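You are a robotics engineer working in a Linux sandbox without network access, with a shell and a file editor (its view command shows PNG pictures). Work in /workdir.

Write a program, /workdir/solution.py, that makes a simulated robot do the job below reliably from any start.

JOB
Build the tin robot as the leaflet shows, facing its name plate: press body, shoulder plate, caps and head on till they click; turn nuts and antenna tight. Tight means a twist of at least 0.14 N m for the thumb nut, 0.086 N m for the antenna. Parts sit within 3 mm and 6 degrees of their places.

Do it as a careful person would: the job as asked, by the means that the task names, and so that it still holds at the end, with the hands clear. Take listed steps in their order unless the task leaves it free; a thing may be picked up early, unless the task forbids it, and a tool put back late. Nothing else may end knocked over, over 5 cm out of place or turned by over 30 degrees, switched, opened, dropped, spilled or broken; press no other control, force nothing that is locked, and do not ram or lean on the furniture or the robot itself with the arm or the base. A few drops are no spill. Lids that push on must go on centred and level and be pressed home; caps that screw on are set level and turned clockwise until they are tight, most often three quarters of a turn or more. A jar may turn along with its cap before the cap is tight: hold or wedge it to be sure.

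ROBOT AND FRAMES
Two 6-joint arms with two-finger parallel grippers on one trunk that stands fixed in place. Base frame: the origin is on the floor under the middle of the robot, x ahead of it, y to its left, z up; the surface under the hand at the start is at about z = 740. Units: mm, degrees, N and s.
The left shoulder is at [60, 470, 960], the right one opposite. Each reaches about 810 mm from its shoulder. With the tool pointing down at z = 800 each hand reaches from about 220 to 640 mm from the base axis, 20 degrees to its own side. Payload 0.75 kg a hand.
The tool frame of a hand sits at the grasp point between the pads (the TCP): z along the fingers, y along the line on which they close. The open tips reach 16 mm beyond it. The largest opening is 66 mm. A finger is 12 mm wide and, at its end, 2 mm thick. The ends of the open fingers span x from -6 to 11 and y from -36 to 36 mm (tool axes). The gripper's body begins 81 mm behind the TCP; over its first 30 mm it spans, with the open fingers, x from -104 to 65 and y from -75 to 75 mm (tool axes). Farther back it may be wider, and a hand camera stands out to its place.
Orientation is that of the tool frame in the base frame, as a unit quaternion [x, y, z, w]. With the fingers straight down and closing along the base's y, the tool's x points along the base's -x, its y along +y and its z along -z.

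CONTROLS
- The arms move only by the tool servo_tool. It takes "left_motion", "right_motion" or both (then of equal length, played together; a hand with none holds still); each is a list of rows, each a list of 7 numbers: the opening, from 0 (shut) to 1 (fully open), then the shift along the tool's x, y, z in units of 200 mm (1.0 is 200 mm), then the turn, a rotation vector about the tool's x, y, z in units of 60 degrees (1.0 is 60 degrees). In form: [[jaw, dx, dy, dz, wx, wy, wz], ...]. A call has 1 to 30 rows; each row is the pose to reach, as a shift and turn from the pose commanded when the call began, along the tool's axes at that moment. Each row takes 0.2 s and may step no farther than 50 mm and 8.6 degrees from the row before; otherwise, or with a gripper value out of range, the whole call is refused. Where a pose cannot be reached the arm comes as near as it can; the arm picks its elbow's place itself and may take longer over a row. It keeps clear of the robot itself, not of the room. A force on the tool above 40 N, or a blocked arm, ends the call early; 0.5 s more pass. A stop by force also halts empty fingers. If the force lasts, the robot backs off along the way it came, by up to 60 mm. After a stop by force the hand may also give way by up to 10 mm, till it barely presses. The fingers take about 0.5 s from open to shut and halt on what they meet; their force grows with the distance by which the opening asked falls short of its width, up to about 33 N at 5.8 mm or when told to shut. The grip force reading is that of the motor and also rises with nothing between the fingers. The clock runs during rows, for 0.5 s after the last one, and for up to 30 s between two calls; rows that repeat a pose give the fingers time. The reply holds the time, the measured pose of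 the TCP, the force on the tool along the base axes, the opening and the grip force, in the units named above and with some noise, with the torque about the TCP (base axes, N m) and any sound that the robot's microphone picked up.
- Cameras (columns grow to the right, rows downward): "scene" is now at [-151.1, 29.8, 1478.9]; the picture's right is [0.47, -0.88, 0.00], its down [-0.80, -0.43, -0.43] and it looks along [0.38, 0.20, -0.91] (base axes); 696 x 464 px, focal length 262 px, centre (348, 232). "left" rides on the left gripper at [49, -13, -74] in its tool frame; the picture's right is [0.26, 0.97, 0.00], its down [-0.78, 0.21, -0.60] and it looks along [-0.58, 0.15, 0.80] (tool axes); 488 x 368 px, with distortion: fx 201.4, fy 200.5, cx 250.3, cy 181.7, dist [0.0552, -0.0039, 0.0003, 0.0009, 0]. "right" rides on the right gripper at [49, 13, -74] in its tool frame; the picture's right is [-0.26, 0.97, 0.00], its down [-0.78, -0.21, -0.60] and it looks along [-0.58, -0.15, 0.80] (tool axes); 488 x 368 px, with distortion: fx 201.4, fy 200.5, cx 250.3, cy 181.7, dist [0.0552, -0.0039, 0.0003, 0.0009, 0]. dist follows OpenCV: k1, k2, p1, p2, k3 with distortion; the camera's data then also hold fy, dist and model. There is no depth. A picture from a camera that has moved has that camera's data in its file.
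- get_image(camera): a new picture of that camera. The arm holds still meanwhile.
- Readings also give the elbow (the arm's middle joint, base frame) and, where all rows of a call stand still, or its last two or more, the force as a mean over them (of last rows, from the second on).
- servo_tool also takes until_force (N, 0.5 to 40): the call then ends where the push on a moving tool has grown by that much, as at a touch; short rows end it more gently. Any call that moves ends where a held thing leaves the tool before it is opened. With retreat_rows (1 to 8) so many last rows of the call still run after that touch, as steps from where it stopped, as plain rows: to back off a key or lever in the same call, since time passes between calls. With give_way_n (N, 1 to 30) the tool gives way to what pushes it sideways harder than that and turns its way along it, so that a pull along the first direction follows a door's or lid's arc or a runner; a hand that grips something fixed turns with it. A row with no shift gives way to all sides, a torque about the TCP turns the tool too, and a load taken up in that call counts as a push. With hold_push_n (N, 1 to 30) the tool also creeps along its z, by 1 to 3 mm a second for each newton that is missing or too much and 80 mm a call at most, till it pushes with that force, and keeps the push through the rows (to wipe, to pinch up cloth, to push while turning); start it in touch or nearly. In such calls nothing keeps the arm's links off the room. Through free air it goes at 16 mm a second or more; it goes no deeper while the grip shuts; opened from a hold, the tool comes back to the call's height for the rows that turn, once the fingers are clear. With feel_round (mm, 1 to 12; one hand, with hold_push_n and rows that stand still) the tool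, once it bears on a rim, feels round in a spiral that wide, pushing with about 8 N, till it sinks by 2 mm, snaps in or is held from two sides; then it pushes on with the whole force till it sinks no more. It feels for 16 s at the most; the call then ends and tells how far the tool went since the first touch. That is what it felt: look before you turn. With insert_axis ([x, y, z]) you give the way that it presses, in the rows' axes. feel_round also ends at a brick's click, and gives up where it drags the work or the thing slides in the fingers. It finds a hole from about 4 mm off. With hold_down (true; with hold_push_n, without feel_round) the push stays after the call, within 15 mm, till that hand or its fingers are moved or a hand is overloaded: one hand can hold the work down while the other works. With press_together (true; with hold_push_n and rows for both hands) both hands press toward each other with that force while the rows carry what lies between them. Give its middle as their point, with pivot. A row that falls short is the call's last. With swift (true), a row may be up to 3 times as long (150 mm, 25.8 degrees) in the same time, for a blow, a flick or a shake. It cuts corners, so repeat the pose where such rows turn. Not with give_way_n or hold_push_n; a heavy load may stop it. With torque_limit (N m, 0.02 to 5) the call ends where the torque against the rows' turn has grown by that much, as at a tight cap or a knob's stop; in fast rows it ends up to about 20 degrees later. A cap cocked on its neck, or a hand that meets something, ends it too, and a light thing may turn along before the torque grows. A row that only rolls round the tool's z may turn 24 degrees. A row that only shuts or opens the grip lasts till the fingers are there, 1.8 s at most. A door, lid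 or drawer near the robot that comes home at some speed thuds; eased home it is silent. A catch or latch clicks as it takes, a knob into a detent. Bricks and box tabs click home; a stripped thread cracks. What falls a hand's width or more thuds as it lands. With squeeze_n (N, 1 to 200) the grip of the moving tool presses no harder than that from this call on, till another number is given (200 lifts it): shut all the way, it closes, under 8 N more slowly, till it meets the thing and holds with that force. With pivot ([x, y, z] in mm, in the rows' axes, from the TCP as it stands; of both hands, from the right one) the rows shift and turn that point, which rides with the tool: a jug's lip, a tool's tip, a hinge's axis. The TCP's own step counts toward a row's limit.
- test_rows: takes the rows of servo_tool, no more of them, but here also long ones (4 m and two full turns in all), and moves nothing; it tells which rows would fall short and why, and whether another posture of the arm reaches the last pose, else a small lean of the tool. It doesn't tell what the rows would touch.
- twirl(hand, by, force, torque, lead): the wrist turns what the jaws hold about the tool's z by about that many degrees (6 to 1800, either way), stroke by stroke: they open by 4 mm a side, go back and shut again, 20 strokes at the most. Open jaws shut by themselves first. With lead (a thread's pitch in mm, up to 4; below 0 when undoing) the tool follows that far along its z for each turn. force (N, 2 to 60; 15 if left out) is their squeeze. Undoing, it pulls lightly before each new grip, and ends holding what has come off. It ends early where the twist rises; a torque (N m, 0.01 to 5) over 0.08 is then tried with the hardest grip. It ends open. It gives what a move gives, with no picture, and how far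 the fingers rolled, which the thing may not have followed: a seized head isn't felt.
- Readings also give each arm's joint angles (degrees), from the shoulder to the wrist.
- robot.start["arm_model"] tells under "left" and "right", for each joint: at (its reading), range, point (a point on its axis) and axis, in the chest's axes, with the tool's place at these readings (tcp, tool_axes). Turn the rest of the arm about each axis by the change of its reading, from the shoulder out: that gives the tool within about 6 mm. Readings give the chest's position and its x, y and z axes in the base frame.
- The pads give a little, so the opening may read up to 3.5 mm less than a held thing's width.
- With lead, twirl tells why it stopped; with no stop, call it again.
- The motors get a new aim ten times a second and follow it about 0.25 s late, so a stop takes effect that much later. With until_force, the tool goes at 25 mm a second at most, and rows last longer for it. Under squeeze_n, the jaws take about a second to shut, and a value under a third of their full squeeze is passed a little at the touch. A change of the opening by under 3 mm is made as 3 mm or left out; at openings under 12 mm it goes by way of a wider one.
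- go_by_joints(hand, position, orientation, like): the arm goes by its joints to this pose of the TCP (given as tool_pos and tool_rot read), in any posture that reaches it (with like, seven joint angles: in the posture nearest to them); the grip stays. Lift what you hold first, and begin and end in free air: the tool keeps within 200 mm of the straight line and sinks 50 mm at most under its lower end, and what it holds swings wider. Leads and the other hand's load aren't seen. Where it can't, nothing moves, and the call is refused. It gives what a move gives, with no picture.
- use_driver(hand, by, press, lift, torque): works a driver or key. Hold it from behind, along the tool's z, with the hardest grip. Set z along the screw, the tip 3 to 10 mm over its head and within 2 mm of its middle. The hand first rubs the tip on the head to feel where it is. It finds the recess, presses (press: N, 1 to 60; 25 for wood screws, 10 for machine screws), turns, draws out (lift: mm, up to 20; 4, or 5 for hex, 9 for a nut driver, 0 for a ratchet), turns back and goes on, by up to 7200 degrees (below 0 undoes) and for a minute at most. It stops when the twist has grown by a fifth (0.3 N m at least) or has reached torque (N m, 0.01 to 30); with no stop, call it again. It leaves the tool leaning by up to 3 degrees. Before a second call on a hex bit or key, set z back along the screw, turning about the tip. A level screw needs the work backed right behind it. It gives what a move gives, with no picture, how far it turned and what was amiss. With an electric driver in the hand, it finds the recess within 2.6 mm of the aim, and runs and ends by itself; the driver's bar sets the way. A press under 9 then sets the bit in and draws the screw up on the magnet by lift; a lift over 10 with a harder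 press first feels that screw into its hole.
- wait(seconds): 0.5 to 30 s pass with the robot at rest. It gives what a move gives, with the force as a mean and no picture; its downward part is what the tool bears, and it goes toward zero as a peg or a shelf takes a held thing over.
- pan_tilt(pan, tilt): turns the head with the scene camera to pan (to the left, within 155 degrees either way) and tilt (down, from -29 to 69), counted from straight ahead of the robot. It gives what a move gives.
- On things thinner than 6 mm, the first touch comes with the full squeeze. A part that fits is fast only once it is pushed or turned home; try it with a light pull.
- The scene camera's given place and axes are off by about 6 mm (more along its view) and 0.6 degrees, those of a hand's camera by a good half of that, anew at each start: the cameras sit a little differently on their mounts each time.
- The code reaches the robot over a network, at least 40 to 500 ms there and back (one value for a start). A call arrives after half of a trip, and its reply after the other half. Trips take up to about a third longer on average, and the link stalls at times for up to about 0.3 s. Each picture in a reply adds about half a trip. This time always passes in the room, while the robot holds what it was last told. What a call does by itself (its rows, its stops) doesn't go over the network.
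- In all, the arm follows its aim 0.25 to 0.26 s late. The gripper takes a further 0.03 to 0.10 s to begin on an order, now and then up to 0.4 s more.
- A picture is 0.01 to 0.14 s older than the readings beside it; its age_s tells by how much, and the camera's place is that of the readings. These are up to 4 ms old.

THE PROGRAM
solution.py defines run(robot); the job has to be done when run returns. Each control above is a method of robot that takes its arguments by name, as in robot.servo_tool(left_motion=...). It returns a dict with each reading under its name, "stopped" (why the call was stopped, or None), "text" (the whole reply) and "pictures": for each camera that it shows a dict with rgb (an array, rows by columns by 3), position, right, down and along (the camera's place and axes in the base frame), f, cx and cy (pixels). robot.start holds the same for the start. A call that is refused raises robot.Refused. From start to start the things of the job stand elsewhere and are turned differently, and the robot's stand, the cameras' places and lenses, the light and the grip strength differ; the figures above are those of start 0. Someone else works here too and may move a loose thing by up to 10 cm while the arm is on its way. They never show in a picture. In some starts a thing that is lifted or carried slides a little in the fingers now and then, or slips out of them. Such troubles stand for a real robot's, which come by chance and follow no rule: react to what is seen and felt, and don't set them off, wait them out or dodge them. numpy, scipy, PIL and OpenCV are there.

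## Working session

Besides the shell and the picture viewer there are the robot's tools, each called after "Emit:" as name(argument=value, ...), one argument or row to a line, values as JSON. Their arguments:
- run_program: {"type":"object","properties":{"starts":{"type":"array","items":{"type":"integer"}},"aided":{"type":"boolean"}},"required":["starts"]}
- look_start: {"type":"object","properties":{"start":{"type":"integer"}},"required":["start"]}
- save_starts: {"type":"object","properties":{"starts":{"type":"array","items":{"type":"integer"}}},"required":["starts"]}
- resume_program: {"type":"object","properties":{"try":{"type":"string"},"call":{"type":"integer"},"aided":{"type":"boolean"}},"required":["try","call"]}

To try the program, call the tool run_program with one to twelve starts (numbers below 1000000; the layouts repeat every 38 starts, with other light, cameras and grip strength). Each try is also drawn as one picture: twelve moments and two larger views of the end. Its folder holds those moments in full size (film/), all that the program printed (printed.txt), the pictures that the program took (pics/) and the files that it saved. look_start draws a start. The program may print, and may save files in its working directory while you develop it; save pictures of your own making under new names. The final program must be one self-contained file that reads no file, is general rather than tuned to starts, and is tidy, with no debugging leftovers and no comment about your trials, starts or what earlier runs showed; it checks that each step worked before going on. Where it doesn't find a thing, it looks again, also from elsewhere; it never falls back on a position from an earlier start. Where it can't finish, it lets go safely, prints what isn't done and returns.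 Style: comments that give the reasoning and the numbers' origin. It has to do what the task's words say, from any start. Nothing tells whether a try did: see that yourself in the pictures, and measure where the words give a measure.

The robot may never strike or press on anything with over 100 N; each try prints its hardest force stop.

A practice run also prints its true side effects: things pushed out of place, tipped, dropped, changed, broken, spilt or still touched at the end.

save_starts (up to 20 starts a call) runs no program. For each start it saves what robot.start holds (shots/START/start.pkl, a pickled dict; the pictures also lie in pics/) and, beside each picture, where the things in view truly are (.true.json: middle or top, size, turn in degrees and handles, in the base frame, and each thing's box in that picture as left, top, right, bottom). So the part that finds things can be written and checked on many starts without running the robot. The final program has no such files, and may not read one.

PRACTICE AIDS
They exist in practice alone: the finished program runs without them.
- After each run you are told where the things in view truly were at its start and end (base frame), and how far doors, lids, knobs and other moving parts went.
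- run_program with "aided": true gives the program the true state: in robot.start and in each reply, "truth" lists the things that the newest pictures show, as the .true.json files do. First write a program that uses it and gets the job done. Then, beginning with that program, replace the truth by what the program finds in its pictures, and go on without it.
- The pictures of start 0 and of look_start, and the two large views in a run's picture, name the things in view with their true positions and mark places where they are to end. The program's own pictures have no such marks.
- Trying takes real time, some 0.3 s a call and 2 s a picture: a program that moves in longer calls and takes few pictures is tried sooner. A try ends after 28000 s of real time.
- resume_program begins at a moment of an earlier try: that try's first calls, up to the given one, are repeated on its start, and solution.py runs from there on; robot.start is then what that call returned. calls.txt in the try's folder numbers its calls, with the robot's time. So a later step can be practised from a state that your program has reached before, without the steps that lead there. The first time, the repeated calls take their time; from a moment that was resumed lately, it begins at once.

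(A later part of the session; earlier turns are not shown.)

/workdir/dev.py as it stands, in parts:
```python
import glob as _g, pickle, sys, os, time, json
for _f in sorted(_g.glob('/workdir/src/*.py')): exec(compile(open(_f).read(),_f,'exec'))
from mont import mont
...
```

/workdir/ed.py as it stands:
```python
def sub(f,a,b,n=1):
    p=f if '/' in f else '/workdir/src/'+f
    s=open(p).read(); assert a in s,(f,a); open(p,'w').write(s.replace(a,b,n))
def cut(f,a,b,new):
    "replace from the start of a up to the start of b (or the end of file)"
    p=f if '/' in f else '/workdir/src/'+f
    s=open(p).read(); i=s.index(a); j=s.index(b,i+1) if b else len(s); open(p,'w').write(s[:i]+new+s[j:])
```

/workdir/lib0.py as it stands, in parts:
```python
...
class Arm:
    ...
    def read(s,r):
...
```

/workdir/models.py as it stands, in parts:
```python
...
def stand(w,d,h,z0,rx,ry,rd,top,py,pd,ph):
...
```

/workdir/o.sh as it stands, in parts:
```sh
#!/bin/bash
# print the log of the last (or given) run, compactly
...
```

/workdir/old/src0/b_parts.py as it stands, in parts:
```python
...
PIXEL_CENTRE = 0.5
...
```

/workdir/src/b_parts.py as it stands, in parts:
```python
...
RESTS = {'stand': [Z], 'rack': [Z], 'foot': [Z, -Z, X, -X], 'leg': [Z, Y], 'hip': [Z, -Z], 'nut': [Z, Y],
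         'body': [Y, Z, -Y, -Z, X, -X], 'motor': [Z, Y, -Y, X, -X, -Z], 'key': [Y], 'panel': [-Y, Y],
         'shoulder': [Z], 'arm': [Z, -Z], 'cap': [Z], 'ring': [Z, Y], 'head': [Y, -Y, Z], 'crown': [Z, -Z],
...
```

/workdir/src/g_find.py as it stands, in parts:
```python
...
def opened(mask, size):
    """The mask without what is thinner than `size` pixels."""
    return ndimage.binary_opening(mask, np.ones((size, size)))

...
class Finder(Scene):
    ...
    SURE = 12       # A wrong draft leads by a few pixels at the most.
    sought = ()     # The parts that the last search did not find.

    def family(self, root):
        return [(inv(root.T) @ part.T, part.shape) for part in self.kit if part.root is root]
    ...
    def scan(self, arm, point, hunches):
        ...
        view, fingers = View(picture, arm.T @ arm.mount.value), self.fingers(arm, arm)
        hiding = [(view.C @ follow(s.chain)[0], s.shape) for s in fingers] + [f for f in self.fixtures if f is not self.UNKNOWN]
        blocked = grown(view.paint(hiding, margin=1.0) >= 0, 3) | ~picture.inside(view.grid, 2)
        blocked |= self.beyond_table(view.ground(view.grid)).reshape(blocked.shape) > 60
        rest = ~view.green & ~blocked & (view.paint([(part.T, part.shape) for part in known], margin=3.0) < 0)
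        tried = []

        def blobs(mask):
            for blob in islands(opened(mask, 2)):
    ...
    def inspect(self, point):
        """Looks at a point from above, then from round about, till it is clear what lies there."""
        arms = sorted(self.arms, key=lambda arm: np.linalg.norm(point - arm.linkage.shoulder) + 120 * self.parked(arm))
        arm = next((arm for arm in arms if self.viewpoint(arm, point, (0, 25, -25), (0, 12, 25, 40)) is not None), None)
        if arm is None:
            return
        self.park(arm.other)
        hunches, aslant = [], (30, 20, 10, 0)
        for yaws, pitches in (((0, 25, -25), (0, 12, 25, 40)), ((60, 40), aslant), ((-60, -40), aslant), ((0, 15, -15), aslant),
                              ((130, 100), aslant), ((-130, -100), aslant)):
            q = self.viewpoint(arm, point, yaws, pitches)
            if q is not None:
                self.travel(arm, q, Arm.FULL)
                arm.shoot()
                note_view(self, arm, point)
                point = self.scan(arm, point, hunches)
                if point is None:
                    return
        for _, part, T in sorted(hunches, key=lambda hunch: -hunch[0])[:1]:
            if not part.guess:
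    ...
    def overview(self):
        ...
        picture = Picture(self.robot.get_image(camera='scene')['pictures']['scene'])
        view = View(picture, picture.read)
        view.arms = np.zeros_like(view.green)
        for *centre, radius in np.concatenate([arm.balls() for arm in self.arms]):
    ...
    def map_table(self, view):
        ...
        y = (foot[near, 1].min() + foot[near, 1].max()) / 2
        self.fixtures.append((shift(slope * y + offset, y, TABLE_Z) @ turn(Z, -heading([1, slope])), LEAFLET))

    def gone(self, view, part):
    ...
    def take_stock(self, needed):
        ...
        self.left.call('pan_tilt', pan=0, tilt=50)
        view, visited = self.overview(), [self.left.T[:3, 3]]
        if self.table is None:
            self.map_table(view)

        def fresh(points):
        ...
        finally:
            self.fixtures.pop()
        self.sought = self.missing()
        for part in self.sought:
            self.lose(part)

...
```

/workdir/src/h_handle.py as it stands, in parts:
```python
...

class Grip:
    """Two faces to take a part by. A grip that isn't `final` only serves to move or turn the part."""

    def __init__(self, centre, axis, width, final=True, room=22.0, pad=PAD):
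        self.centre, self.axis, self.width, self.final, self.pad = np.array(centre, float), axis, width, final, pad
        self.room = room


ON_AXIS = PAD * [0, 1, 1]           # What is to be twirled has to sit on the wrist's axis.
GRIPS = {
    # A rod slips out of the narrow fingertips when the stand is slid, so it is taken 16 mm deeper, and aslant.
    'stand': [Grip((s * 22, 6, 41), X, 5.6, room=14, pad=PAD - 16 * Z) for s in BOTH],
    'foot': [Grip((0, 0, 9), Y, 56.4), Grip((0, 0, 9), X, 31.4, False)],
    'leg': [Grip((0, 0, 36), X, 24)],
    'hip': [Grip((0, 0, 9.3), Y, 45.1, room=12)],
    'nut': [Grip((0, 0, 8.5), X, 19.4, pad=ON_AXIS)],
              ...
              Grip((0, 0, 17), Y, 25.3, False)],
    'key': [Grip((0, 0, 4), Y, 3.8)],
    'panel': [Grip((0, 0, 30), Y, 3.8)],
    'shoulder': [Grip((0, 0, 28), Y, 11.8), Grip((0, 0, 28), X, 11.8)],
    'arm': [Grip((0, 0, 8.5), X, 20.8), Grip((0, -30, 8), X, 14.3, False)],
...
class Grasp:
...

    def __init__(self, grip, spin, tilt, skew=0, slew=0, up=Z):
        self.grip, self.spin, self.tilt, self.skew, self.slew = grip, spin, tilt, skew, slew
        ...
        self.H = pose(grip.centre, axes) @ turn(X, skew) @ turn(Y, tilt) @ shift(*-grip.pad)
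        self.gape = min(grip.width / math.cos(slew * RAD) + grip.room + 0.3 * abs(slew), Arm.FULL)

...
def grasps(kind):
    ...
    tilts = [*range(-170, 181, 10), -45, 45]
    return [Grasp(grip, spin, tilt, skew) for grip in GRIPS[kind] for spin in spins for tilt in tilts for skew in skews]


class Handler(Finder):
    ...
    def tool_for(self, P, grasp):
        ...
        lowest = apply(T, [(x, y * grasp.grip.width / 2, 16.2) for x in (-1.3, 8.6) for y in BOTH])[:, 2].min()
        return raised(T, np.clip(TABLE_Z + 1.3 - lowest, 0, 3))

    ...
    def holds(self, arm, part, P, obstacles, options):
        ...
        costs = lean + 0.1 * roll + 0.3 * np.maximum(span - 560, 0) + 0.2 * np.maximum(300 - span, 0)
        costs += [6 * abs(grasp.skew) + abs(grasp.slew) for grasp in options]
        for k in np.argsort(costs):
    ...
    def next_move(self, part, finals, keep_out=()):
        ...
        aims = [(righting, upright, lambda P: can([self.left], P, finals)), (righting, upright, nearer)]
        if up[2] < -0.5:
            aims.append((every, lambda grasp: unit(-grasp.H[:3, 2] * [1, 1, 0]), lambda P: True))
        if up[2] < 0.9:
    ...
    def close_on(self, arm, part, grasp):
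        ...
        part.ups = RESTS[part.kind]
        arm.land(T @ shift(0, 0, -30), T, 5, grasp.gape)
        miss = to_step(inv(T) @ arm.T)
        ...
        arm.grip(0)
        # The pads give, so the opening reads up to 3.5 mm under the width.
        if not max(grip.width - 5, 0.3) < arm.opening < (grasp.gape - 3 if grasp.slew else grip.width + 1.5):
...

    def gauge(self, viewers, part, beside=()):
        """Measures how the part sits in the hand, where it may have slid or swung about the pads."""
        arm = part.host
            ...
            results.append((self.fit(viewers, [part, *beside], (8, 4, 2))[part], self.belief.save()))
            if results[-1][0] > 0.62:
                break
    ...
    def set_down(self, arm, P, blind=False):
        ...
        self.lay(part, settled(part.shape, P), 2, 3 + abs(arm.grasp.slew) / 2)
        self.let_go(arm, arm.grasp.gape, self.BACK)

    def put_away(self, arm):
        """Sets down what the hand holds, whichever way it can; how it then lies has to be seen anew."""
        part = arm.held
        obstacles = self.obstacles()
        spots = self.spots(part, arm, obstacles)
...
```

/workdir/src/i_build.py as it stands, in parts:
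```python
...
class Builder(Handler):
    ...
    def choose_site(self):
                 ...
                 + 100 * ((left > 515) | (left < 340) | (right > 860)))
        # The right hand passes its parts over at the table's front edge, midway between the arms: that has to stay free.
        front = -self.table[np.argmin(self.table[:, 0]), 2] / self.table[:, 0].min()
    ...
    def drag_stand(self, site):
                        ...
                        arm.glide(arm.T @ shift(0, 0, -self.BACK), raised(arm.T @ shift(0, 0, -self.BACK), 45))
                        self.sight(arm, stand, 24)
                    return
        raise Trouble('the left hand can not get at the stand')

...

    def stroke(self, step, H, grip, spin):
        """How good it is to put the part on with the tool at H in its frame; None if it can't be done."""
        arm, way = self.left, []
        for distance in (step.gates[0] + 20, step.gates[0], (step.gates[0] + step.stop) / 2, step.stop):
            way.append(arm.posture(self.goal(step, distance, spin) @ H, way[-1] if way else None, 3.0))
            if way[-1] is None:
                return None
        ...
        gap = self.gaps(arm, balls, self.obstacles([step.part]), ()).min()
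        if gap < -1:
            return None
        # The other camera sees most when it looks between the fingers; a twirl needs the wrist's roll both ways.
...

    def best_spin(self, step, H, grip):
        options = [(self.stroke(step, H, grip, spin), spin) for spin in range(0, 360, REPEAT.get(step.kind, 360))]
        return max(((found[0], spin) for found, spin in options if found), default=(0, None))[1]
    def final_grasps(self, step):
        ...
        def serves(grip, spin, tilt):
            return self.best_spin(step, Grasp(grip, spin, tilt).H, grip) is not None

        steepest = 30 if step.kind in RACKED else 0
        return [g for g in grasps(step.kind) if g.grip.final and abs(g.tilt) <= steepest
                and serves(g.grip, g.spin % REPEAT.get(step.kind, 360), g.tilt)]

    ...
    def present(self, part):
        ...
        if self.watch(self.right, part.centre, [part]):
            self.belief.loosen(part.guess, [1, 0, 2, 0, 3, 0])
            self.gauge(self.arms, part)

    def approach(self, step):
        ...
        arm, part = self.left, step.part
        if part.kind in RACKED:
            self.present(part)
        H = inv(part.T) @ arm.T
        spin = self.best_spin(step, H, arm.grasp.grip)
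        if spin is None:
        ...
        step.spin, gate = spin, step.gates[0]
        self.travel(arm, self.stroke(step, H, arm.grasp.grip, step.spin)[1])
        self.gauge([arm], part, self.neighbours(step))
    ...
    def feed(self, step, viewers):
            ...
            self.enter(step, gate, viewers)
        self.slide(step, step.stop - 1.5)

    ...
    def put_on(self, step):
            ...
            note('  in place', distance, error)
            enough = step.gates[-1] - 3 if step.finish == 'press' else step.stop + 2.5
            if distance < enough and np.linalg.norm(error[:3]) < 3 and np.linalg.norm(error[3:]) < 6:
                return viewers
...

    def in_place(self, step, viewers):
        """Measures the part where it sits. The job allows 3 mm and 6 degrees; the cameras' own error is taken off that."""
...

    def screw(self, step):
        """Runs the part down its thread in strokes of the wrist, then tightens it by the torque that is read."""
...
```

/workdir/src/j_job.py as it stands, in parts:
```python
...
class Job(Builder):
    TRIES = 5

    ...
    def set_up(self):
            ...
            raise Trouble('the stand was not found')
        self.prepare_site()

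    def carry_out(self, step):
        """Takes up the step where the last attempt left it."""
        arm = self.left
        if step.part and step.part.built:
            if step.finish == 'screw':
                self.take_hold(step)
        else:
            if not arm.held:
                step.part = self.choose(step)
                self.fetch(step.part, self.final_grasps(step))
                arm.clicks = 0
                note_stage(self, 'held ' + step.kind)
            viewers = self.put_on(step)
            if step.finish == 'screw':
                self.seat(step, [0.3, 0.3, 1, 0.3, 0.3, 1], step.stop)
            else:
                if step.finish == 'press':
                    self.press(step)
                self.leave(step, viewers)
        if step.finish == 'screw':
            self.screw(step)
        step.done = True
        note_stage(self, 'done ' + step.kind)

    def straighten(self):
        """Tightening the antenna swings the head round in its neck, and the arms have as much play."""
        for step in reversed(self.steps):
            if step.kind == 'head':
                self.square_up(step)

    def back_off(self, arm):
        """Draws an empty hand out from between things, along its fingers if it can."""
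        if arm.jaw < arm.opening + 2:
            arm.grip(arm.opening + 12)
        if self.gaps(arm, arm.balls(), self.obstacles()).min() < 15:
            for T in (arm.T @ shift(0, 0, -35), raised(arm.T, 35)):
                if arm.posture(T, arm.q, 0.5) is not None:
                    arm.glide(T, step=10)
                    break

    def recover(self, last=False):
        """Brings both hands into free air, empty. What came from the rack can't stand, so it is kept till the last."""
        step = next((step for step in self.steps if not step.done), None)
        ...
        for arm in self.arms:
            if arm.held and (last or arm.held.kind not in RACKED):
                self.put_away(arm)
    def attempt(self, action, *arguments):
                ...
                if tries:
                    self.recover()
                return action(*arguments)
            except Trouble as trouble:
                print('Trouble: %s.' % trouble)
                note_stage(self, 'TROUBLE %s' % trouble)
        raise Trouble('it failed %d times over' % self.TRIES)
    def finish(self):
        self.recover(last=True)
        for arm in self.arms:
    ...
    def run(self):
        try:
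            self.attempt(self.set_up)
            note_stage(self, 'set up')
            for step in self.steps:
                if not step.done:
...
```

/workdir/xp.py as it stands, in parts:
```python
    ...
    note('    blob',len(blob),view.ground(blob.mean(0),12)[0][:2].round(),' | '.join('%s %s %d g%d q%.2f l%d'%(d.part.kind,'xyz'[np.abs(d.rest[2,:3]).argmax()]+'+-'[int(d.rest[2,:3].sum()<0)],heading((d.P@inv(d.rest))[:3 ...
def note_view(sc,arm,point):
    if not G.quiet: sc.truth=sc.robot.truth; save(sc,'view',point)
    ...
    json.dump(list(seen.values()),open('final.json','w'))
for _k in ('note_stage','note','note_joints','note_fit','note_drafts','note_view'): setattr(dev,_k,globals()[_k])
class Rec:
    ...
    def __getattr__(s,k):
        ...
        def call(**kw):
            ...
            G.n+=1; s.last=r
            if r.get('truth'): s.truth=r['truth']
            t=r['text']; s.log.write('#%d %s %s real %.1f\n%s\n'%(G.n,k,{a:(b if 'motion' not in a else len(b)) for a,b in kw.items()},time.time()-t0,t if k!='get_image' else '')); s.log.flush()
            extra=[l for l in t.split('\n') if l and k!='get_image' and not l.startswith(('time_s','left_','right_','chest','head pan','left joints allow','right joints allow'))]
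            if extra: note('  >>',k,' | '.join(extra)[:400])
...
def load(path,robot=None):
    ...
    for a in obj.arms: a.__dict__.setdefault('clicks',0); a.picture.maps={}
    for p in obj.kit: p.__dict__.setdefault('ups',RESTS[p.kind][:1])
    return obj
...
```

View /workdir/v/a.png

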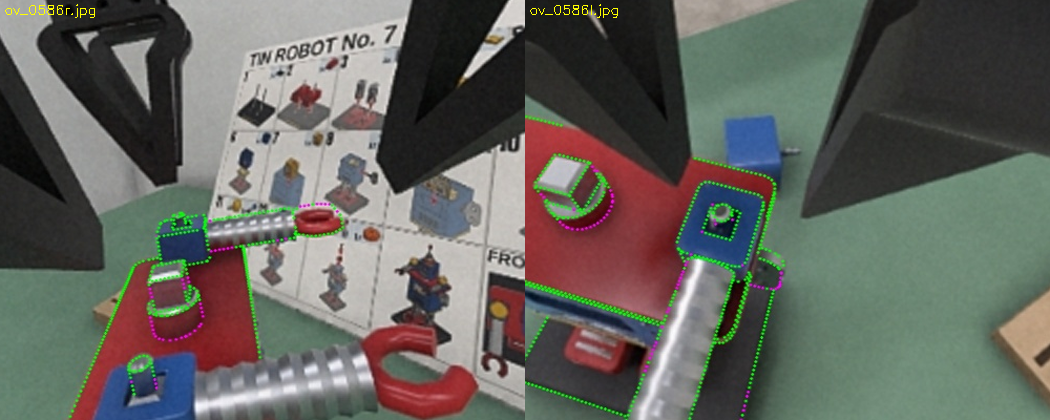

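```bash
cd /workdir; rm -rf src_bak2; cp -r src src_bak2; cat > e1.py <<'E'
from ed import *
# ---- finder
sub('g_find.py','''    return ndimage.binary_opening(mask, np.ones((size, size)))''','''    return ndimage.grey_opening(mask, size)''')
sub('g_find.py','''        hiding = [(view.C @ follow(s.chain)[0], s.shape) for s in fingers] + [f for f in self.fixtures if f is not self.UNKNOWN]
        blocked = grown(view.paint(hiding, margin=1.0) >= 0, 3) | ~picture.inside(view.grid, 2)
        blocked |= self.beyond_table(view.ground(view.grid)).reshape(blocked.shape) > 60
        rest = ~view.green & ~blocked & (view.paint([(part.T, part.shape) for part in known], margin=3.0) < 0)
''','''        hiding = [(view.C @ follow(s.chain)[0], s.shape) for s in fingers]
        blocked = grown(view.paint(hiding, margin=1.0) >= 0, 3) | ~picture.inside(view.grid, 2)
        # The leaflet's place is known only roughly, so its outline is taken from the picture: a wide area without green.
        behind = (view.paint(self.fixtures[:2], margin=15.0) >= 0) & grown(opened(~opened(view.green, 5), 35), 3)
        behind |= self.beyond_table(view.ground(view.grid)).reshape(blocked.shape) > 60
        rest = ~view.green & ~blocked & ~behind & (view.paint([(part.T, part.shape) for part in known], margin=3.0) < 0)
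''')
cut('g_find.py','        arms = sorted(self.arms, key=lambda arm: np.linalg.norm(point','        for _, part, T in sorted(hunches','''        arms = sorted(self.arms, key=lambda arm: np.linalg.norm(point - arm.linkage.shoulder) + 120 * self.parked(arm))
        hunches, aslant, views = [], (30, 20, 10, 0, 40), 0
        for arm, (yaws, pitches) in product(arms, (((0, 25, -25), (0, 12, 25, 40)), ((60, 40), aslant), ((-60, -40), aslant),
                                                   ((0, 15, -15), aslant), ((130, 100), aslant), ((-130, -100), aslant))):
            q = self.viewpoint(arm, point, yaws, pitches) if views < 6 else None
            if q is not None:
                self.park(arm.other)
                self.travel(arm, q, Arm.FULL)
                arm.shoot()
                note_view(self, arm, point)
                point, views = self.scan(arm, point, hunches), views + 1
                if point is None:
                    return
''')
sub('g_find.py','''        view = View(picture, picture.read)
        view.arms''','''        view = View(picture, picture.read @ self.scene_error)
        view.arms''')
sub('g_find.py','''    sought = ()     # The parts that the last search did not find.
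''','''    sought = ()     # The parts that the last search did not find.
    scene_error = np.eye(4)     # The scene camera's true pose in the frame of its given one.
''')
sub('g_find.py','''        self.fixtures.append((shift(slope * y + offset, y, TABLE_Z) @ turn(Z, -heading([1, slope])), LEAFLET))
''','''        self.fixtures[1:] = [(shift(slope * y + offset, y, TABLE_Z) @ turn(Z, -heading([1, slope])), LEAFLET)]

    def calibrate(self, view):
        """The hands' cameras have placed the parts to some 2 mm, which tells where the scene camera truly is."""
        camera = Guess(view.C)
        Belief((camera, [6, 6, 10, 0.6, 0.6, 0.6])).fit(
            [Sighting(view.picture, part.shape, [Back(camera), part.T]) for part in self.parts], (9, 6, 3, 2))
        self.scene_error = inv(view.picture.read) @ camera.value
        note('scene', to_step(self.scene_error), self.fixtures[1][0][:2, 3])
        self.map_table(View(view.picture, camera.value))
        note('leaflet', self.fixtures[1][0][:2, 3])
''')
sub('g_find.py','''        view, visited = self.overview(), [self.left.T[:3, 3]]
        if self.table is None:
            self.map_table(view)
''','''        view, visited, first = self.overview(), [self.left.T[:3, 3]], self.scene_error is Finder.scene_error
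        if first:
            self.map_table(view)
''')
sub('g_find.py','''            self.fixtures.pop()
        self.sought''','''            self.fixtures.pop()
        if first:
            self.calibrate(view)
        self.sought''')
# ---- grips
cut('h_handle.py','class Grip:','ON_AXIS =','''class Grip:
    """Two faces to take a part by. A grip that isn't `final` only serves to move or turn the part.

    A `flat` grip is for a thin part that has fallen over: the fingertips' corners take it by its edges.
    With it, the part has to be let go `short` of its place, as the fingers are in the way."""

    def __init__(self, centre, axis, width, final=True, room=22.0, pad=PAD, flat=False, short=0.0):
        self.centre, self.axis, self.width, self.final = np.array(centre, float), axis, width, final
        self.room, self.pad, self.flat, self.short = room, pad, flat, short


''')
sub('h_handle.py',"[Grip((0, 0, 9.3), Y, 45.1, room=12)]","[Grip((0, 0, 9.8), Y, 45.1, room=12)]")
sub('h_handle.py',"""    'key': [Grip((0, 0, 4), Y, 3.8)],
    'panel': [Grip((0, 0, 30), Y, 3.8)],
    'shoulder': [Grip((0, 0, 28), Y, 11.8), Grip((0, 0, 28), X, 11.8)],""","""    # Held at the outer end of its wing, the key leaves room for a hand that leans over the body.
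    'key': [Grip((2, 0, 4), Y, 3.8), Grip((6, 0, 9), Y, 3.8), Grip((0, 0, 10), X, 25.4, room=14, flat=True, short=11.5)],
    'panel': [Grip((0, 0, 30), Y, 3.8), Grip((0, 0, 29), X, 55.8, flat=True)],
    'shoulder': [Grip((0, 0, 29), Y, 11.8), Grip((0, 0, 29), X, 11.8)],""")
sub('h_handle.py',"""for grip in GRIPS[kind] for spin in spins for tilt in tilts for skew in skews]""","""for grip in GRIPS[kind] for spin in spins for tilt in tilts for skew in skews
            if not grip.flat or abs(tilt) >= 40 and not skew]""")
sub('h_handle.py',"np.clip(TABLE_Z + 1.3 - lowest, 0, 3))","np.clip(TABLE_Z + 1.3 - lowest, 0, 7 if grasp.grip.flat else 3))")
sub('h_handle.py',"""        costs += [6 * abs(grasp.skew) + abs(grasp.slew) for grasp in options]""","""        costs += [6 * abs(grasp.skew) + abs(grasp.slew) + 3 * GRIPS[part.kind].index(grasp.grip)
                  + 100 * grasp.grip.flat for grasp in options]""")
cut('h_handle.py',"        arm.land(T @ shift(0, 0, -30), T, 5, grasp.gape)","        # The pads give, so","""        # On a part that lies flat, the fingertips brush the table.
        T = raised(T, -2 * grip.flat)
        arm.land(T @ shift(0, 0, -30), T, 5, grasp.gape, not grip.flat)
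        miss = to_step(inv(T) @ arm.T)
        note('  grasp miss', miss, arm.force, arm.bias)
        if miss[2] < -4 - grip.flat:
            arm.glide(T @ shift(0, 0, -self.BACK))
            raise Trouble('the fingers met something on the way to the %s' % part.kind)
        arm.grip(0)
        for height in (2, 4):
            # Fingers that stay too wide have caught a wider step of the part, just below the grip.
            if arm.opening > grip.width + 1.5 and not grasp.slew and not grip.flat:
                note('  too wide', arm.opening)
                arm.grip(grasp.gape)
                arm.land(raised(T, height + 8), raised(T, height), 3)
                arm.grip(0)
""")
sub('h_handle.py',"""    def gauge(self, viewers, part, beside=()):
        \"\"\"Measures how the part sits in the hand, where it may have slid or swung about the pads.\"\"\"""","""    def gauge(self, viewers, part, beside=(), enough=0.62):
        \"\"\"Measures how the part sits in the hand. Till `enough` of its edges are found, it tries slides and swings.\"\"\"""")
sub('h_handle.py',"results[-1][0] > 0.62","results[-1][0] > enough")
sub('h_handle.py',"""        self.let_go(arm, arm.grasp.gape, self.BACK)

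    def put_away""","""        self.let_go(arm, arm.grasp.gape, self.BACK)
        if part.kind in RACKED and part.T[2, 2] > 0.5:
            self.lose(part)
            raise Trouble('the %s had to be laid on the table' % part.kind)

    def put_away""")
sub('h_handle.py',"""        if up[2] < -0.5:
            aims.append""","""        if part.kind in RACKED and up[2] < 0.9:
            aims = [(every, lambda grasp: up, lambda P: can([self.left], P, finals))]
        if up[2] < -0.5:
            aims.append""")
# ---- builder
sub('i_build.py',"""        # The right hand passes its parts""","""        # The key goes in from 115 mm to the side, where the hand must still be able to lean either way.
        key = np.linalg.norm(grid + 115 * self.built('stand').T[:2, 0] - self.left.linkage.shoulder[:2], axis=1)
        costs += 0.04 * np.maximum(key - 515, 0)
        # The right hand passes its parts""")
sub('i_build.py',"""                        self.sight(arm, stand, 24)
                    return
""","""                        self.travel(arm, self.viewpoint(arm, stand.centre, (0, 25, -25), (0, 12, 25)), Arm.FULL)
                        self.sight(arm, stand, 24)
                    return
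""")
sub('i_build.py',"""    def stroke(self, step, H, grip, spin):
        \"\"\"How good it is to put the part on with the tool at H in its frame; None if it can't be done.\"\"\"
        arm, way = self.left, []
        for distance in (step.gates[0] + 20, step.gates[0], (step.gates[0] + step.stop) / 2, step.stop):
            way.append(arm.posture(self.goal(step, distance, spin) @ H, way[-1] if way else None, 3.0))
""","""    def stroke(self, step, H, grip, spin, spare):
        \"\"\"How good it is to put the part on with the tool at H in its frame; None if it can't be done.

        A plan keeps some degrees and millimetres to `spare`, since the part will sit a little otherwise in the hand.\"\"\"
        arm, way, stop = self.left, [], step.stop + grip.short
        for distance in (step.gates[0] + 20, step.gates[0], (step.gates[0] + stop) / 2, stop):
            way.append(arm.posture(self.goal(step, distance, spin) @ H, way[-1] if way else None, spare))
""")
sub('i_build.py',"        if gap < -1:\n","        if gap < spare - 4.5:\n")
sub('i_build.py',"""    def best_spin(self, step, H, grip):
        options = [(self.stroke(step, H, grip, spin), spin)""","""    def best_spin(self, step, H, grip, spare):
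        options = [(self.stroke(step, H, grip, spin, spare), spin)""")
sub('i_build.py',"Grasp(grip, spin, tilt).H, grip) is not None","Grasp(grip, spin, tilt).H, grip, 3.5) is not None")
sub('i_build.py',"abs(g.tilt) <= steepest\n","abs(g.tilt) <= steepest + 20 * g.grip.flat\n")
sub('i_build.py',"""            self.belief.loosen(part.guess, [1, 0, 2, 0, 3, 0])
            self.gauge(self.arms, part)""","""            self.belief.loosen(part.guess, [1, 0, 2, 0, 3, 0])
            self.gauge([self.right], part, enough=0.8)""")
sub('i_build.py',"""        if part.kind in RACKED:
            self.present(part)""","""        if part.kind in RACKED and not arm.grasp.grip.flat:
            self.present(part)""")
sub('i_build.py',"spin = self.best_spin(step, H, arm.grasp.grip)","spin = self.best_spin(step, H, arm.grasp.grip, 0.5)")
sub('i_build.py',"arm.grasp.grip, step.spin)[1])","arm.grasp.grip, step.spin, 0.5)[1])")
sub('i_build.py',"        self.slide(step, step.stop - 1.5)","        self.slide(step, step.stop + self.left.grasp.grip.short - 1.5)")
sub('i_build.py',"""else step.stop + 2.5
            if distance < enough and np.linalg.norm(error[:3]) < 3 and np.linalg.norm(error[3:]) < 6:""","""else step.stop + arm.grasp.grip.short + 2.5
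            # Of a key that is in, only half of its round wing shows, which tells its angle poorly.
            if distance < enough and np.linalg.norm(error[:3]) < 3 and np.linalg.norm(error[3:]) < (20 if part.kind == 'key' else 6):""")
cut('i_build.py',"    def in_place(self","    def screw(self",'''    def leave(self, step):
        """Lets go of the part in its place."""
        arm, grip = self.left, self.left.grasp.grip
        self.seat(step, [0.7, 0.7, 1.5, 0.7, 0.7, 2.5], grip.short)
        self.let_go(arm, grip.width + (5 if grip.short else 10), max(step.gates[0] - 20, 0) + 35)

    def locate(self, step, viewers):
        """Measures the part where it sits, or else higher up on its pins. Returns False if it is seen at neither."""
        part, others = step.part, self.neighbours(step)
        self.belief.loosen(self.built('stand').guess, [0.5, 0.5, 0, 0, 0, 0.4])
        for viewer in viewers:
            viewer.shoot()
        start, before, results = self.belief.save(), self.whereabouts(step)[0], []
        for distance in [before, *np.arange(0, step.gates[0] + 4, 4)]:
            self.belief.restore(start)
            if results:
                self.belief.loosen(part.guess, [1, 1, 2, 2, 2, 4])
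                part.guess.move([*step.way * (before - distance), 0, 0, 0])
            results.append((self.fit(viewers, [part] + others, (8, 4, 2))[part], self.belief.save()))
            if results[-1][0] > 0.6 or len(results) == 1 and part in self.hidden:
                self.belief.restore(results[-1][1])
                note('placed', step.kind, results[-1][0], *self.whereabouts(step))
                return True
        found, best = max(results, key=lambda result: result[0] + 0.08 * (result is results[0]))
        self.belief.restore(best)
        note('placed', step.kind, found, *self.whereabouts(step))
        return found > FOUND

    def misfit(self, step):
        """How far the part is off its place, as a share of the 3 mm and 6 degrees that the job allows."""
        distance, error = self.whereabouts(step)
        error[5] *= REPEAT.get(step.kind) != ROUND
        return max(math.hypot(distance, *error[:3]) / 3, np.linalg.norm(error[3:]) / 6)

    def hover(self, step):
        """Brings the open hand over a part that sits on the robot, ready to grip it."""
        arm, part = self.left, step.part
        obstacles, options = self.obstacles([part, part.host]), self.upright_grasps(part)
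        options += [g for g in grasps(part.kind) if part.kind in RACKED and 0 < abs(g.tilt) <= 20 and not g.skew]
        for grasp in options:
            if grasp.grip.centre[2] > 0:
                options[options.index(grasp)] = Grasp(grasp.grip, grasp.spin, grasp.tilt, room=12)
        for _, grasp in self.best_holds(arm, part, obstacles, options):
            self.park(self.right)
            self.travel(arm, arm.posture(part.T @ grasp.H @ shift(0, 0, -self.BACK), None, 0.5), Arm.FULL)
            arm.grasp = grasp
            return
        raise Trouble('the left hand can not get at the %s in its place' % part.kind)

    def take_hold(self, step):
        T = step.part.T @ self.left.grasp.H
        self.left.land(T @ shift(0, 0, -30), T, 4, self.left.grasp.gape)

    def nudge(self, step, excess):
        """Grips the part and moves it to its place, and farther by a share `excess`, as the fingers and the pile give."""
        arm, part = self.left, step.part
        self.take_hold(step)
        arm.grip(0)
        distance, error = self.whereabouts(step)
        error[5] *= REPEAT.get(step.kind) != ROUND
        arm.glide(self.tool_at(step, -1.5, -error * [0, 0, 0, 0, 0, excess]), step=2)
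        note('  nudged', step.kind, distance, error, arm.force)
        self.seat(step, [0.7, 0.7, 1.5, 1, 1, 3])
        self.let_go(arm, arm.grasp.gape, self.BACK)

    def verify(self, step, viewers):
        """Sees to it that a part that was let go sits in its place. Returns False if it isn't there at all."""
        if viewers and self.locate(step, viewers) and self.misfit(step) < 0.6:
            return True
        try:
            self.hover(step)
        except Trouble:
            return self.locate(step, [self.left])
        for excess in (0.5, 1.2, 2, None):
            if not self.locate(step, [self.left]):
                return False
            if self.misfit(step) < 0.6 or excess is None:
                break
            self.nudge(step, excess)
        if self.misfit(step) > 1:
            print('The %s could not be set quite in its place.' % step.kind)
        return True

''')
sub('i_build.py',"""        for grasp in options:
            if grasp.grip.centre[2] > 0:
                options[options.index(grasp)] = Grasp(grasp.grip, grasp.spin, grasp.tilt, room=12)
""","""        options = [Grasp(g.grip, g.spin, g.tilt, room=10) for g in options if not g.skew]
""")
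sub('i_build.py',"0 < abs(g.tilt) <= 20 and not g.skew]","0 < abs(g.tilt) <= 20]")
sub('h_handle.py',"skew=0, slew=0, up=Z):","skew=0, slew=0, up=Z, room=None):")
sub('h_handle.py',"+ grip.room + 0.3","+ (room or grip.room) + 0.3")
cut('j_job.py',"    def carry_out(self","    def back_off",'''    def carry_out(self, step):
        """Takes up the step where the last attempt left it."""
        arm, viewers = self.left, []
        if not (step.part and step.part.built):
            if not arm.held:
                step.part = self.choose(step)
                self.fetch(step.part, self.final_grasps(step))
                arm.clicks = 0
                note_stage(self, 'held ' + step.kind)
            viewers = self.put_on(step)
            if step.finish == 'press':
                self.press(step)
            if step.finish == 'screw':
                self.seat(step, [0.3, 0.3, 1, 0.3, 0.3, 1], step.stop)
            else:
                self.leave(step)
        elif step.finish == 'screw':
            self.hover(step)
            self.locate(step, [arm])
            self.take_hold(step)
        if step.finish == 'screw':
            self.screw(step)
        elif not self.verify(step, viewers):
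            self.look_for(step)
        self.park(self.right)
        step.done = True
        note_stage(self, 'done ' + step.kind)

    def look_for(self, step):
        """The part is not seen in its place. If it isn't on the table either, the light has hidden it."""
        part = step.part
        part.built = False
        self.lose(part)
        self.take_stock([part])
        if part.guess:
            raise Trouble('the %s has fallen off' % part.kind)
        print('The %s is not clearly seen in its place, but it is nowhere else.' % part.kind)
        self.seat(step, [0.7, 0.7, 1.5, 0.7, 0.7, 2.5])

    def straighten(self):
        """Tightening the antenna swings the head round in its neck; the arms and the key are loose too."""
        for step in reversed(self.steps):
            if step.kind in ('head', 'arm', 'key'):
                self.belief.loosen(step.part.guess, [0.7, 0.7, 0.7, 1, 1, 3])
                self.verify(step, [])

''')
sub('j_job.py',"""            if arm.held and (last or arm.held.kind not in RACKED):""","""            if arm.held and (thorough or arm.held.kind not in RACKED):""")
sub('j_job.py',"""    def recover(self, last=False):
        \"\"\"Brings both hands into free air, empty. What came from the rack can't stand, so it is kept till the last.\"\"\"""","""    def recover(self, thorough):
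        \"\"\"Brings both hands into free air, empty. What came from the rack can't stand, so it is kept at first.\"\"\"""")
sub('j_job.py',"                    self.recover()\n","                    self.recover(tries > 1)\n")
sub('j_job.py',"self.recover(last=True)","self.recover(True)")
sub('j_job.py',"    TRIES = 5","    TRIES = 7")
sub('j_job.py',"""            except Trouble as trouble:
                print('Trouble: %s.' % trouble)
""","""            except (Trouble, ArithmeticError, LookupError, ValueError) as trouble:
                print('Trouble: %s.' % trouble)
                note_error(trouble)
""")
sub('/workdir/xp.py',"def note_view(","""def note_error(e):
    if not isinstance(e,Trouble):
        import traceback; note('EXCEPTION',traceback.format_exc())
def note_view(""")
sub('/workdir/xp.py',"for _k in ('note_stage',","for _k in ('note_error','note_stage',")
E
python e1.py && (python dry.py 1 2 3 5 15 > v/d1.txt 2>&1 &  python dry.py 30 7 12 21 > v/d2.txt 2>&1; wait); cat v/d1.txt v/d2.txt
```

```text
1 st -176 key r626 a-62 fin80 hold5 [(-20, -6), (-20, 6)] all13 | panel r595 a-68 fin52 hold26 [(0, 0), (0, -6)] all44
2 st -94 key r626 a-53 fin78 hold7 [(-20, -6), (-20, 6)] all28 | panel r586 a-59 fin54 hold27 [(0, 0), (0, -6)] all45
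3 st -38 key r597 a-50 fin38 hold15 [(-10, 0), (-10, -6)] all51 | panel r553 a-56 fin33 hold17 [(0, 0), (0, -6)] all50
5 st -86 key r543 a-38 fin50 hold42 [(0, 0), (0, -6)] all66 | panel r487 a-43 fin50 hold41 [(0, 0), (0, -6)] all59
15 st 9 key r565 a-53 fin80 hold36 [(0, 0), (0, -6)] all60 | panel r525 a-60 fin52 hold39 [(0, 0), (0, -6)] all57
30 st 92 key r608 a-59 fin80 hold14 [(-10, -6), (-10, 6)] all37 | panel r574 a-66 fin54 hold33 [(0, 0), (0, -6)] all51
7 st -94 key r603 a-79 fin62 hold14 [(0, -6), (0, 6)] all21 | panel r594 a-86 fin50 hold16 [(0, 0), (0, -6)] all16
12 st -54 key r591 a-60 fin59 hold25 [(0, -6), (0, 6)] all50 | panel r558 a-66 fin54 hold37 [(0, 0), (0, -6)] all55
21 st -89 key r598 a-79 fin50 hold22 [(0, -6), (0, 6)] all32 | panel r589 a-86 fin49 hold22 [(0, 0), (0, -6)] all24
```

```bash
cd /workdir; mkdir -p lay; cat > e2.py <<'E'
from ed import *
sub('i_build.py',"""            arm.grasp = grasp
            return
        raise Trouble('the left hand can not get at the %s in its place' % part.kind)
""","""            arm.grasp = grasp
            return True
        return False
""")
sub('i_build.py','''that sits on the robot, ready to grip it."""''','''that sits on the robot. Returns False if there is no room to grip it."""''')
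sub('i_build.py',"""        try:
            self.hover(step)
        except Trouble:
            return self.locate""","""        if not self.hover(step):
            return self.locate""")
sub('j_job.py',"""            self.hover(step)
            self.locate(step, [arm])
""","""            if not self.hover(step):
                raise Trouble('the left hand can not get at the %s again' % step.kind)
            self.locate(step, [arm])
""")
sub('j_job.py',"the arms and the key are loose too","the arms have as much play")
sub('j_job.py',"('head', 'arm', 'key')","('head', 'arm')")
sub('j_job.py',"""            self.attempt(self.set_up)
            note_stage(self, 'set up')
""","""            self.attempt(self.set_up)
""")
sub('j_job.py',"""        self.prepare_site()
""","""        self.prepare_site()
        note_stage(self, 'set up')
""")
sub('/workdir/xp.py',"""            if r.get('truth'): s.truth=r['truth']
""","""            if r.get('truth'): s.truth=r['truth']
            if G.n<8 and r.get('truth') and kw.get('camera')=='scene': json.dump(r['truth'],open('/workdir/lay/%d.json'%(int(os.getcwd().split('start')[-1])%38),'w'))
""")
sub('/workdir/xp.py',"    for p in obj.kit: p.__dict__","    if hasattr(obj.left,'grasp') and not hasattr(obj.left.grasp.grip,'flat'): obj.left.grasp.grip.flat=False; obj.left.grasp.grip.short=0\n    for p in obj.kit: p.__dict__")
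E
python e2.py; cat > solution.py <<'E'
import sys; sys.path.insert(0,'/workdir')
from xp import *
def run(robot):
    if robot.start['time_s']>1:
        exec(open('/workdir/resume.py').read(),dict(globals(),robot=Rec(robot))); return
    sc=Job(Rec(robot)); sc.run(); note_stage(sc,'end'); report(sc)
E
cat > resume.py <<'E'
sc=load('051_start1/ck_470.pkl',robot)
sc.attempt(sc.carry_out,sc.steps[9])
step=sc.steps[10]; step.part=p=sc.first('panel')
sc.fetch(p,sc.final_grasps(step))
try: sc.put_away(sc.left)
except Trouble as e: print(e)
sc.attempt(sc.carry_out,step)
note_stage(sc,'end'); sc.finish(); report(sc)
E
cat > t6.py <<'E'
from xp import *
G.quiet=True
sc=load('051_start1/ck_470.pkl'); step=sc.steps[9]; p=step.part=sc.first('key')
f=sc.final_grasps(step); print(len(f),[(g.spin,g.tilt) for g in f if g.grip.flat])
a,g,P=sc.next_move(p,f); print(a.side,g.grip.centre,g.spin,g.tilt,P)
E
python t6.py
```

```text
80 [(0, -50), (0, -40), (0, 40), (0, -45), (180, -40), (180, 40), (180, 50), (180, 45)]
left [ 0.  0. 10.] 180 90 [[ -0.77  -0.    -0.64 513.91]
 [ -0.64   0.     0.77 271.5 ]
 [ -0.     1.    -0.   741.9 ]
 [  0.     0.     0.     1.  ]]
```

Emit:
resume_program(
  try="051_start1",
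  call=470,
  aided=true,
)

```text
start 1: the program crashed; ended at 1317 s after 197 calls; force stops 0; side effects: none; picture: runs/052_start1/film.png
truly, at the start (base frame, mm): robot stand middle [489.0, 116.0, 790.0], turned -177.0 degrees; robot foot middle [393.0, 305.0, 748.0], turned -141.0 degrees; robot leg middle [586.0, 477.0, 763.0], turned -105.0 degrees; robot foot middle [474.0, 220.0, 748.0], turned 0.0 degrees; robot leg middle [605.0, 87.0, 763.0], turned 138.0 degrees; hip plate middle [367.0, 602.0, 745.0], turned 95.0 degrees; spring motor middle [568.0, 559.0, 757.0], turned -65.0 degrees; chest panel middle [642.0, 342.0, 761.0], turned -81.0 degrees; winding key middle [654.0, 269.0, 763.0], turned -81.0 degrees; robot arm middle [515.0, -204.0, 748.0], turned 7.0 degrees; robot arm middle [432.0, -275.0, 748.0], turned -129.0 degrees; neck ring middle [302.0, 112.0, 745.0], turned -15.0 degrees; crown disc middle [695.0, -225.0, 745.0], turned -131.0 degrees; thumb nut middle [359.0, 518.0, 747.0], turned 39.0 degrees; thumb nut middle [635.0, 161.0, 747.0], turned 78.0 degrees; robot body middle [392.0, 399.0, 768.0], turned 173.0 degrees
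truly, at the end (base frame, mm): robot stand middle [445.0, 175.0, 790.0], turned 158.0 degrees; robot foot middle [468.0, 171.0, 764.0], turned 159.0 degrees; robot leg middle [463.0, 161.0, 795.0], turned -88.0 degrees; robot foot middle [426.0, 188.0, 764.0], turned 159.0 degrees; robot leg middle [423.0, 177.0, 795.0], turned -174.0 degrees; hip plate middle [443.0, 169.0, 823.0], turned -22.0 degrees; spring motor middle [441.0, 165.0, 869.0], turned 158.0 degrees; chest panel middle [555.0, 341.0, 758.0], turned 160.0 degrees; winding key middle [408.0, 178.0, 869.0], turned 157.0 degrees; robot arm middle [515.0, -204.0, 748.0], turned 7.0 degrees; robot arm middle [432.0, -275.0, 748.0], turned -129.0 degrees; neck ring middle [302.0, 112.0, 745.0], turned -15.0 degrees; crown disc middle [695.0, -225.0, 745.0], turned -131.0 degrees; robot body middle [443.0, 169.0, 859.0], turned 158.0 degrees; shoulder plate middle [434.0, -76.0, 758.0], turned 57.0 degrees; shoulder cap middle [544.0, -9.0, 747.0], turned -94.0 degrees
the panel had to be laid on the table
Trouble: the panel is not where it was.
Trouble: the panel is not where it was.
Trouble: the panel is not where it was.
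Trouble: the panel is not where it was.
Trouble: the panel is not where it was.
Trouble: the panel is not where it was.
Trouble: the panel is not where it was.
Traceback (most recent call last):
  File "solution.py", line 5, in run
    exec(open('/workdir/resume.py').read(),dict(globals(),robot=Rec(robot))); return
    ~~~~^^^^^^^^^^^^^^^^^^^^^^^^^^^^^^^^^^^^^^^^^^^^^^^^^^^^^^^^^^^^^^^^^^^^
  File "<string>", line 7, in <module>
  File "/workdir/src/j_job.py", line 112, in attempt
    raise Trouble('it failed %d times over' % self.TRIES)
dev.Trouble: it failed 7 times over
```

```bash
cd /workdir; ./o.sh runs/052_start1 140 | grep -v "blob\|view real\|lead \[\| fit " | head -60
```

```text
471 move key left [ 0. 0. 10.] 180 90 [522.68 274.64 741.9 ] [513.91 271.5 741.9 ]
474 grasp miss [ 0.45 -0.39 -1.29 0.14 -0.02 0.29] [-0.2 1.2 6.5] [ 0.01 0.11 -0.19 0.2 0.1 0.04]
477 in hand [ 0.43 -2.03 -1.76 0.81 -1.27 -0.48] 23.60
479 in hand [ 0.46 -1.79 -1.61 1.4 -1.74 -0.2 ] 23.60
480 set down miss [-0.57 0.67 -0.31 -0.31 -0.21 0.27] [1.3 0.6 7.4]
482 move key left [ 0. 0. 10.] 180 50 [531.01 284.9 741.9 ] False
487 grasp miss [-0.21 0.74 -1.97 -0.23 0.01 0.09] [-8.4 5.7 9.9] [ 0.01 0.11 -0.19 0.2 0.1 0.04]
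   (+15 fits)
490 in hand [ 0.31 -5.9 1.53 0.39 -1.74 -1.7 ] 24.40
490 CHECKPOINT held key real 1385
492 in hand [ 0.36 -5.75 1.24 0.2 -1.82 -1.96] 24.40
494 in hand [ 0.41 -5.83 1.07 -0.01 -1.82 -2.07] 24.40
494 lined up 44.57 [ 0. 0.06 -0.6 -0.25 -0.08 -0.35] [0.34 0.47 0.85 0.66 0.63 0.39]
495 peck depth 4.5 push 5.1 [ 0. -0.64 -1.11 -0.06 0.11 -0.05] [0. 0. 0.]
496 slid 18.70 18.07 [ 0. -1.88 -0.16 -0.3 0.24 -0.06] 6.72
497 peck depth 3.3 push 6.6 [ 0. -1.14 -0.56 -0.11 -0.15 -0.18] [0. 0. 0.]
498 slid 10.00 11.14 [ 0. -1.12 -0.46 -0.11 -0.15 -0.18] 7.35
499 in hand [ 0.28 -6.27 1.02 -0.83 -1.64 -2.31] 24.40
499 in place 11.56 [ 0. -1.03 -0.3 -1.06 -0.15 -0.27]
   (+4 fits)
502 placed key 0.63 12.11 [ 0. 0.89 -2.33 0.53 3.02 2.04]
504 placed key 0.75 12.18 [ 0. 0.59 -2.9 0.56 4.36 1.1 ]
507 nudged key 12.18 [ 0. 0.59 -2.9 0.56 4.36 1.1 ] [-7.2 4.7 0.2]
510 placed key 0.74 -0.12 [ 0. 0.24 0.01 -0.23 0.03 0.03]
510 CHECKPOINT done key real 1443
510 truth [[56.4, 10.7, 129.0, 3.0, -0.0, -1.0]]
510 move panel left [ 0. 0. 30.] 180 0 [646.98 345.02 761.18] False
513 grasp miss [ 0.89 2.65 3.92 -0.49 -0.21 -0.05] [-8.5 2.3 1.5] [ 0.09 0.18 -0.01 0.14 -0.06 0.03]
516 in hand [-0.83 -0.07 3.88 -0.05 -0.6 -0.08] 2.80
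518 set down miss [ 0.64 0.37 0.46 0.03 0.06 -0.07] [-1.2 0.2 1.3]
537 hunch panel [561.05 344.8 742. ]
537 scene [-2.1 -3.61 0.5 -0.31 -0.27 0.51] [732.93 167.86]
537 leaflet [731.26 174.04]
537 move panel left [ 0. 0. 29.] 180 90 [567.61 361.13 741.95] [577.33 348.06 742. ]
   (+1 fits)
539 CHECKPOINT TROUBLE the panel is not where it was real 1510
558 hunch panel [561.58 343.63 742. ]
558 move panel left [ 0. 0. 29.] 180 90 [567.89 360.05 741.95] [562.33 363.06 742. ]
   (+1 fits)
560 CHECKPOINT TROUBLE the panel is not where it was real 1555
579 hunch panel [572.89 376.45 742.01]
579 move panel left [ 0. 0. 29.] 180 90 [566.36 360.11 741.96] [562.33 363.06 742. ]
   (+1 fits)
582 CHECKPOINT TROUBLE the panel is not where it was real 1603
601 hunch panel [560.39 343.22 742. ]
601 move panel left [ 0. 0. 29.] 180 90 [567.05 359.51 741.96] [562.33 363.06 742.01]
   (+1 fits)
603 CHECKPOINT TROUBLE the panel is not where it was real 1647
622 hunch panel [560.44 343.43 742.01]
622 move panel left [ 0. 0. 29.] 180 90 [567.06 359.74 741.96] [562.33 363.07 742.01]
   (+1 fits)
624 CHECKPOINT TROUBLE the panel is not where it was real 1692
643 hunch panel [574.12 375.71 742.01]
643 move panel left [ 0. 0. 29.] 180 90 [567.57 359.38 741.96] [562.33 363.06 742.01]
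   (+1 fits)
646 CHECKPOINT TROUBLE the panel is not where it was real 1740
665 hunch panel [560.36 343.1 742.01]
665 move panel left [ 0. 0. 29.] 180 90 [567.02 359.39 741.96] [562.33 363.07 742.01]
   (+1 fits)
667 CHECKPOINT TROUBLE the panel is not where it was real 1784
```

```bash
cd /workdir; python - <<'E'
from ed import *
sub('b_parts.py',"'panel': [-Y, Y],","'panel': [-Y, Y, Z],")
E
cat > resume.py <<'E'
sc=load('052_start1/ck_510.pkl',robot)
step=sc.steps[10]; step.part=p=sc.first('panel'); arm=sc.left
sc.fetch(p,sc.final_grasps(step))
sc.travel(arm,arm.posture(downward((540,380,790),20)@turn(X,35))); arm.grip(40); sc.lose(p)
try: sc.attempt(sc.carry_out,step)
except Trouble as e: print(e)
note_stage(sc,'end'); sc.finish(); report(sc)
E
```

```text
(no output)
```

Emit:
resume_program(
  try="052_start1",
  call=510,
  aided=true,
)

```text
start 1: the program ran to its end; ended at 1089 s after 52 calls; force stops 0; side effects: none; picture: runs/053_start1/film.png
truly, at the start (base frame, mm): robot stand middle [489.0, 116.0, 790.0], turned -177.0 degrees; robot foot middle [393.0, 305.0, 748.0], turned -141.0 degrees; robot leg middle [586.0, 477.0, 763.0], turned -105.0 degrees; robot foot middle [474.0, 220.0, 748.0], turned 0.0 degrees; robot leg middle [605.0, 87.0, 763.0], turned 138.0 degrees; hip plate middle [367.0, 602.0, 745.0], turned 95.0 degrees; spring motor middle [568.0, 559.0, 757.0], turned -65.0 degrees; chest panel middle [642.0, 342.0, 761.0], turned -81.0 degrees; winding key middle [654.0, 269.0, 763.0], turned -81.0 degrees; robot arm middle [515.0, -204.0, 748.0], turned 7.0 degrees; robot arm middle [432.0, -275.0, 748.0], turned -129.0 degrees; neck ring middle [302.0, 112.0, 745.0], turned -15.0 degrees; crown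 disc middle [695.0, -225.0, 745.0], turned -131.0 degrees; thumb nut middle [359.0, 518.0, 747.0], turned 39.0 degrees; thumb nut middle [635.0, 161.0, 747.0], turned 78.0 degrees; robot body middle [392.0, 399.0, 768.0], turned 173.0 degrees
truly, at the end (base frame, mm): robot stand middle [445.0, 175.0, 790.0], turned 158.0 degrees; robot foot middle [468.0, 171.0, 764.0], turned 159.0 degrees; robot foot middle [426.0, 188.0, 764.0], turned 159.0 degrees; robot leg middle [423.0, 177.0, 795.0], turned -174.0 degrees; hip plate middle [443.0, 169.0, 823.0], turned -22.0 degrees; spring motor middle [441.0, 165.0, 869.0], turned 158.0 degrees; chest panel middle [450.0, 189.0, 869.0], turned 158.0 degrees; winding key middle [408.0, 178.0, 869.0], turned 157.0 degrees; robot arm middle [515.0, -204.0, 748.0], turned 7.0 degrees; robot arm middle [432.0, -275.0, 748.0], turned -129.0 degrees; neck ring middle [302.0, 112.0, 745.0], turned -15.0 degrees; crown disc middle [695.0, -225.0, 745.0], turned -131.0 degrees; robot body middle [443.0, 169.0, 859.0], turned 158.0 degrees; shoulder plate middle [434.0, -76.0, 758.0], turned 57.0 degrees; shoulder cap middle [544.0, -9.0, 747.0], turned -94.0 degrees; shoulder cap middle [394.0, -196.0, 747.0], turned 5.0 degrees
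```

```bash
cd /workdir; cp solution.py devsol.py; cat > make.py <<'E'
import glob,re,ast,sys
text=''.join(open(f).read() for f in sorted(glob.glob('/workdir/src/*.py')))
text=''.join(l for l in text.splitlines(True) if not re.match(r'\s*note(_\w+)?\(',l))
ast.parse(text); assert 'note' not in re.sub(r'#.*','',text), [l for l in text.splitlines() if 'note' in l]
open(sys.argv[1] if len(sys.argv)>1 else '/workdir/final.py','w').write(text); print(len(text.splitlines()),'lines')
E
python make.py
cat > sm.sh <<'E'
#!/bin/bash
# summary of a batch
for d in /workdir/runs/$1_start*; do echo "== $(basename $d) $(grep -c 'CHECKPOINT done' $d/out.txt) steps; scrubs $(grep -c ' scrub 0.50' $d/out.txt) moves $(grep -c ' move ' $d/out.txt) real $(grep 'CHECKPOINT end' $d/out.txt | awk '{print $NF}')"
grep -h "TROUBLE\|EXCEPTION\| gone \|too wide\|nudged\|hunch\|shadowed\|REFUSED\|thud\|crack" $d/out.txt | sed 's/  */ /g; s/ real [0-9]*//; s/CHECKPOINT //' | cut -c1-130 | head -${2:-12}; grep -h "could not\|not clearly\|Giving" $d/printed.txt | cut -c1-100; [ -f $d/final.json ] && python /workdir/fin.py 2.3 $d | cut -c1-300; done
E
chmod +x sm.sh
```

```text
Traceback (most recent call last):
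  File "/workdir/make.py", line 4, in <module>
    ast.parse(text); assert 'note' not in re.sub(r'#.*','',text), [l for l in text.splitlines() if 'note' in l]
    ~~~~~~~~~^^^^^^
IndentationError: expected an indented block after 'except' statement on line 2197
```

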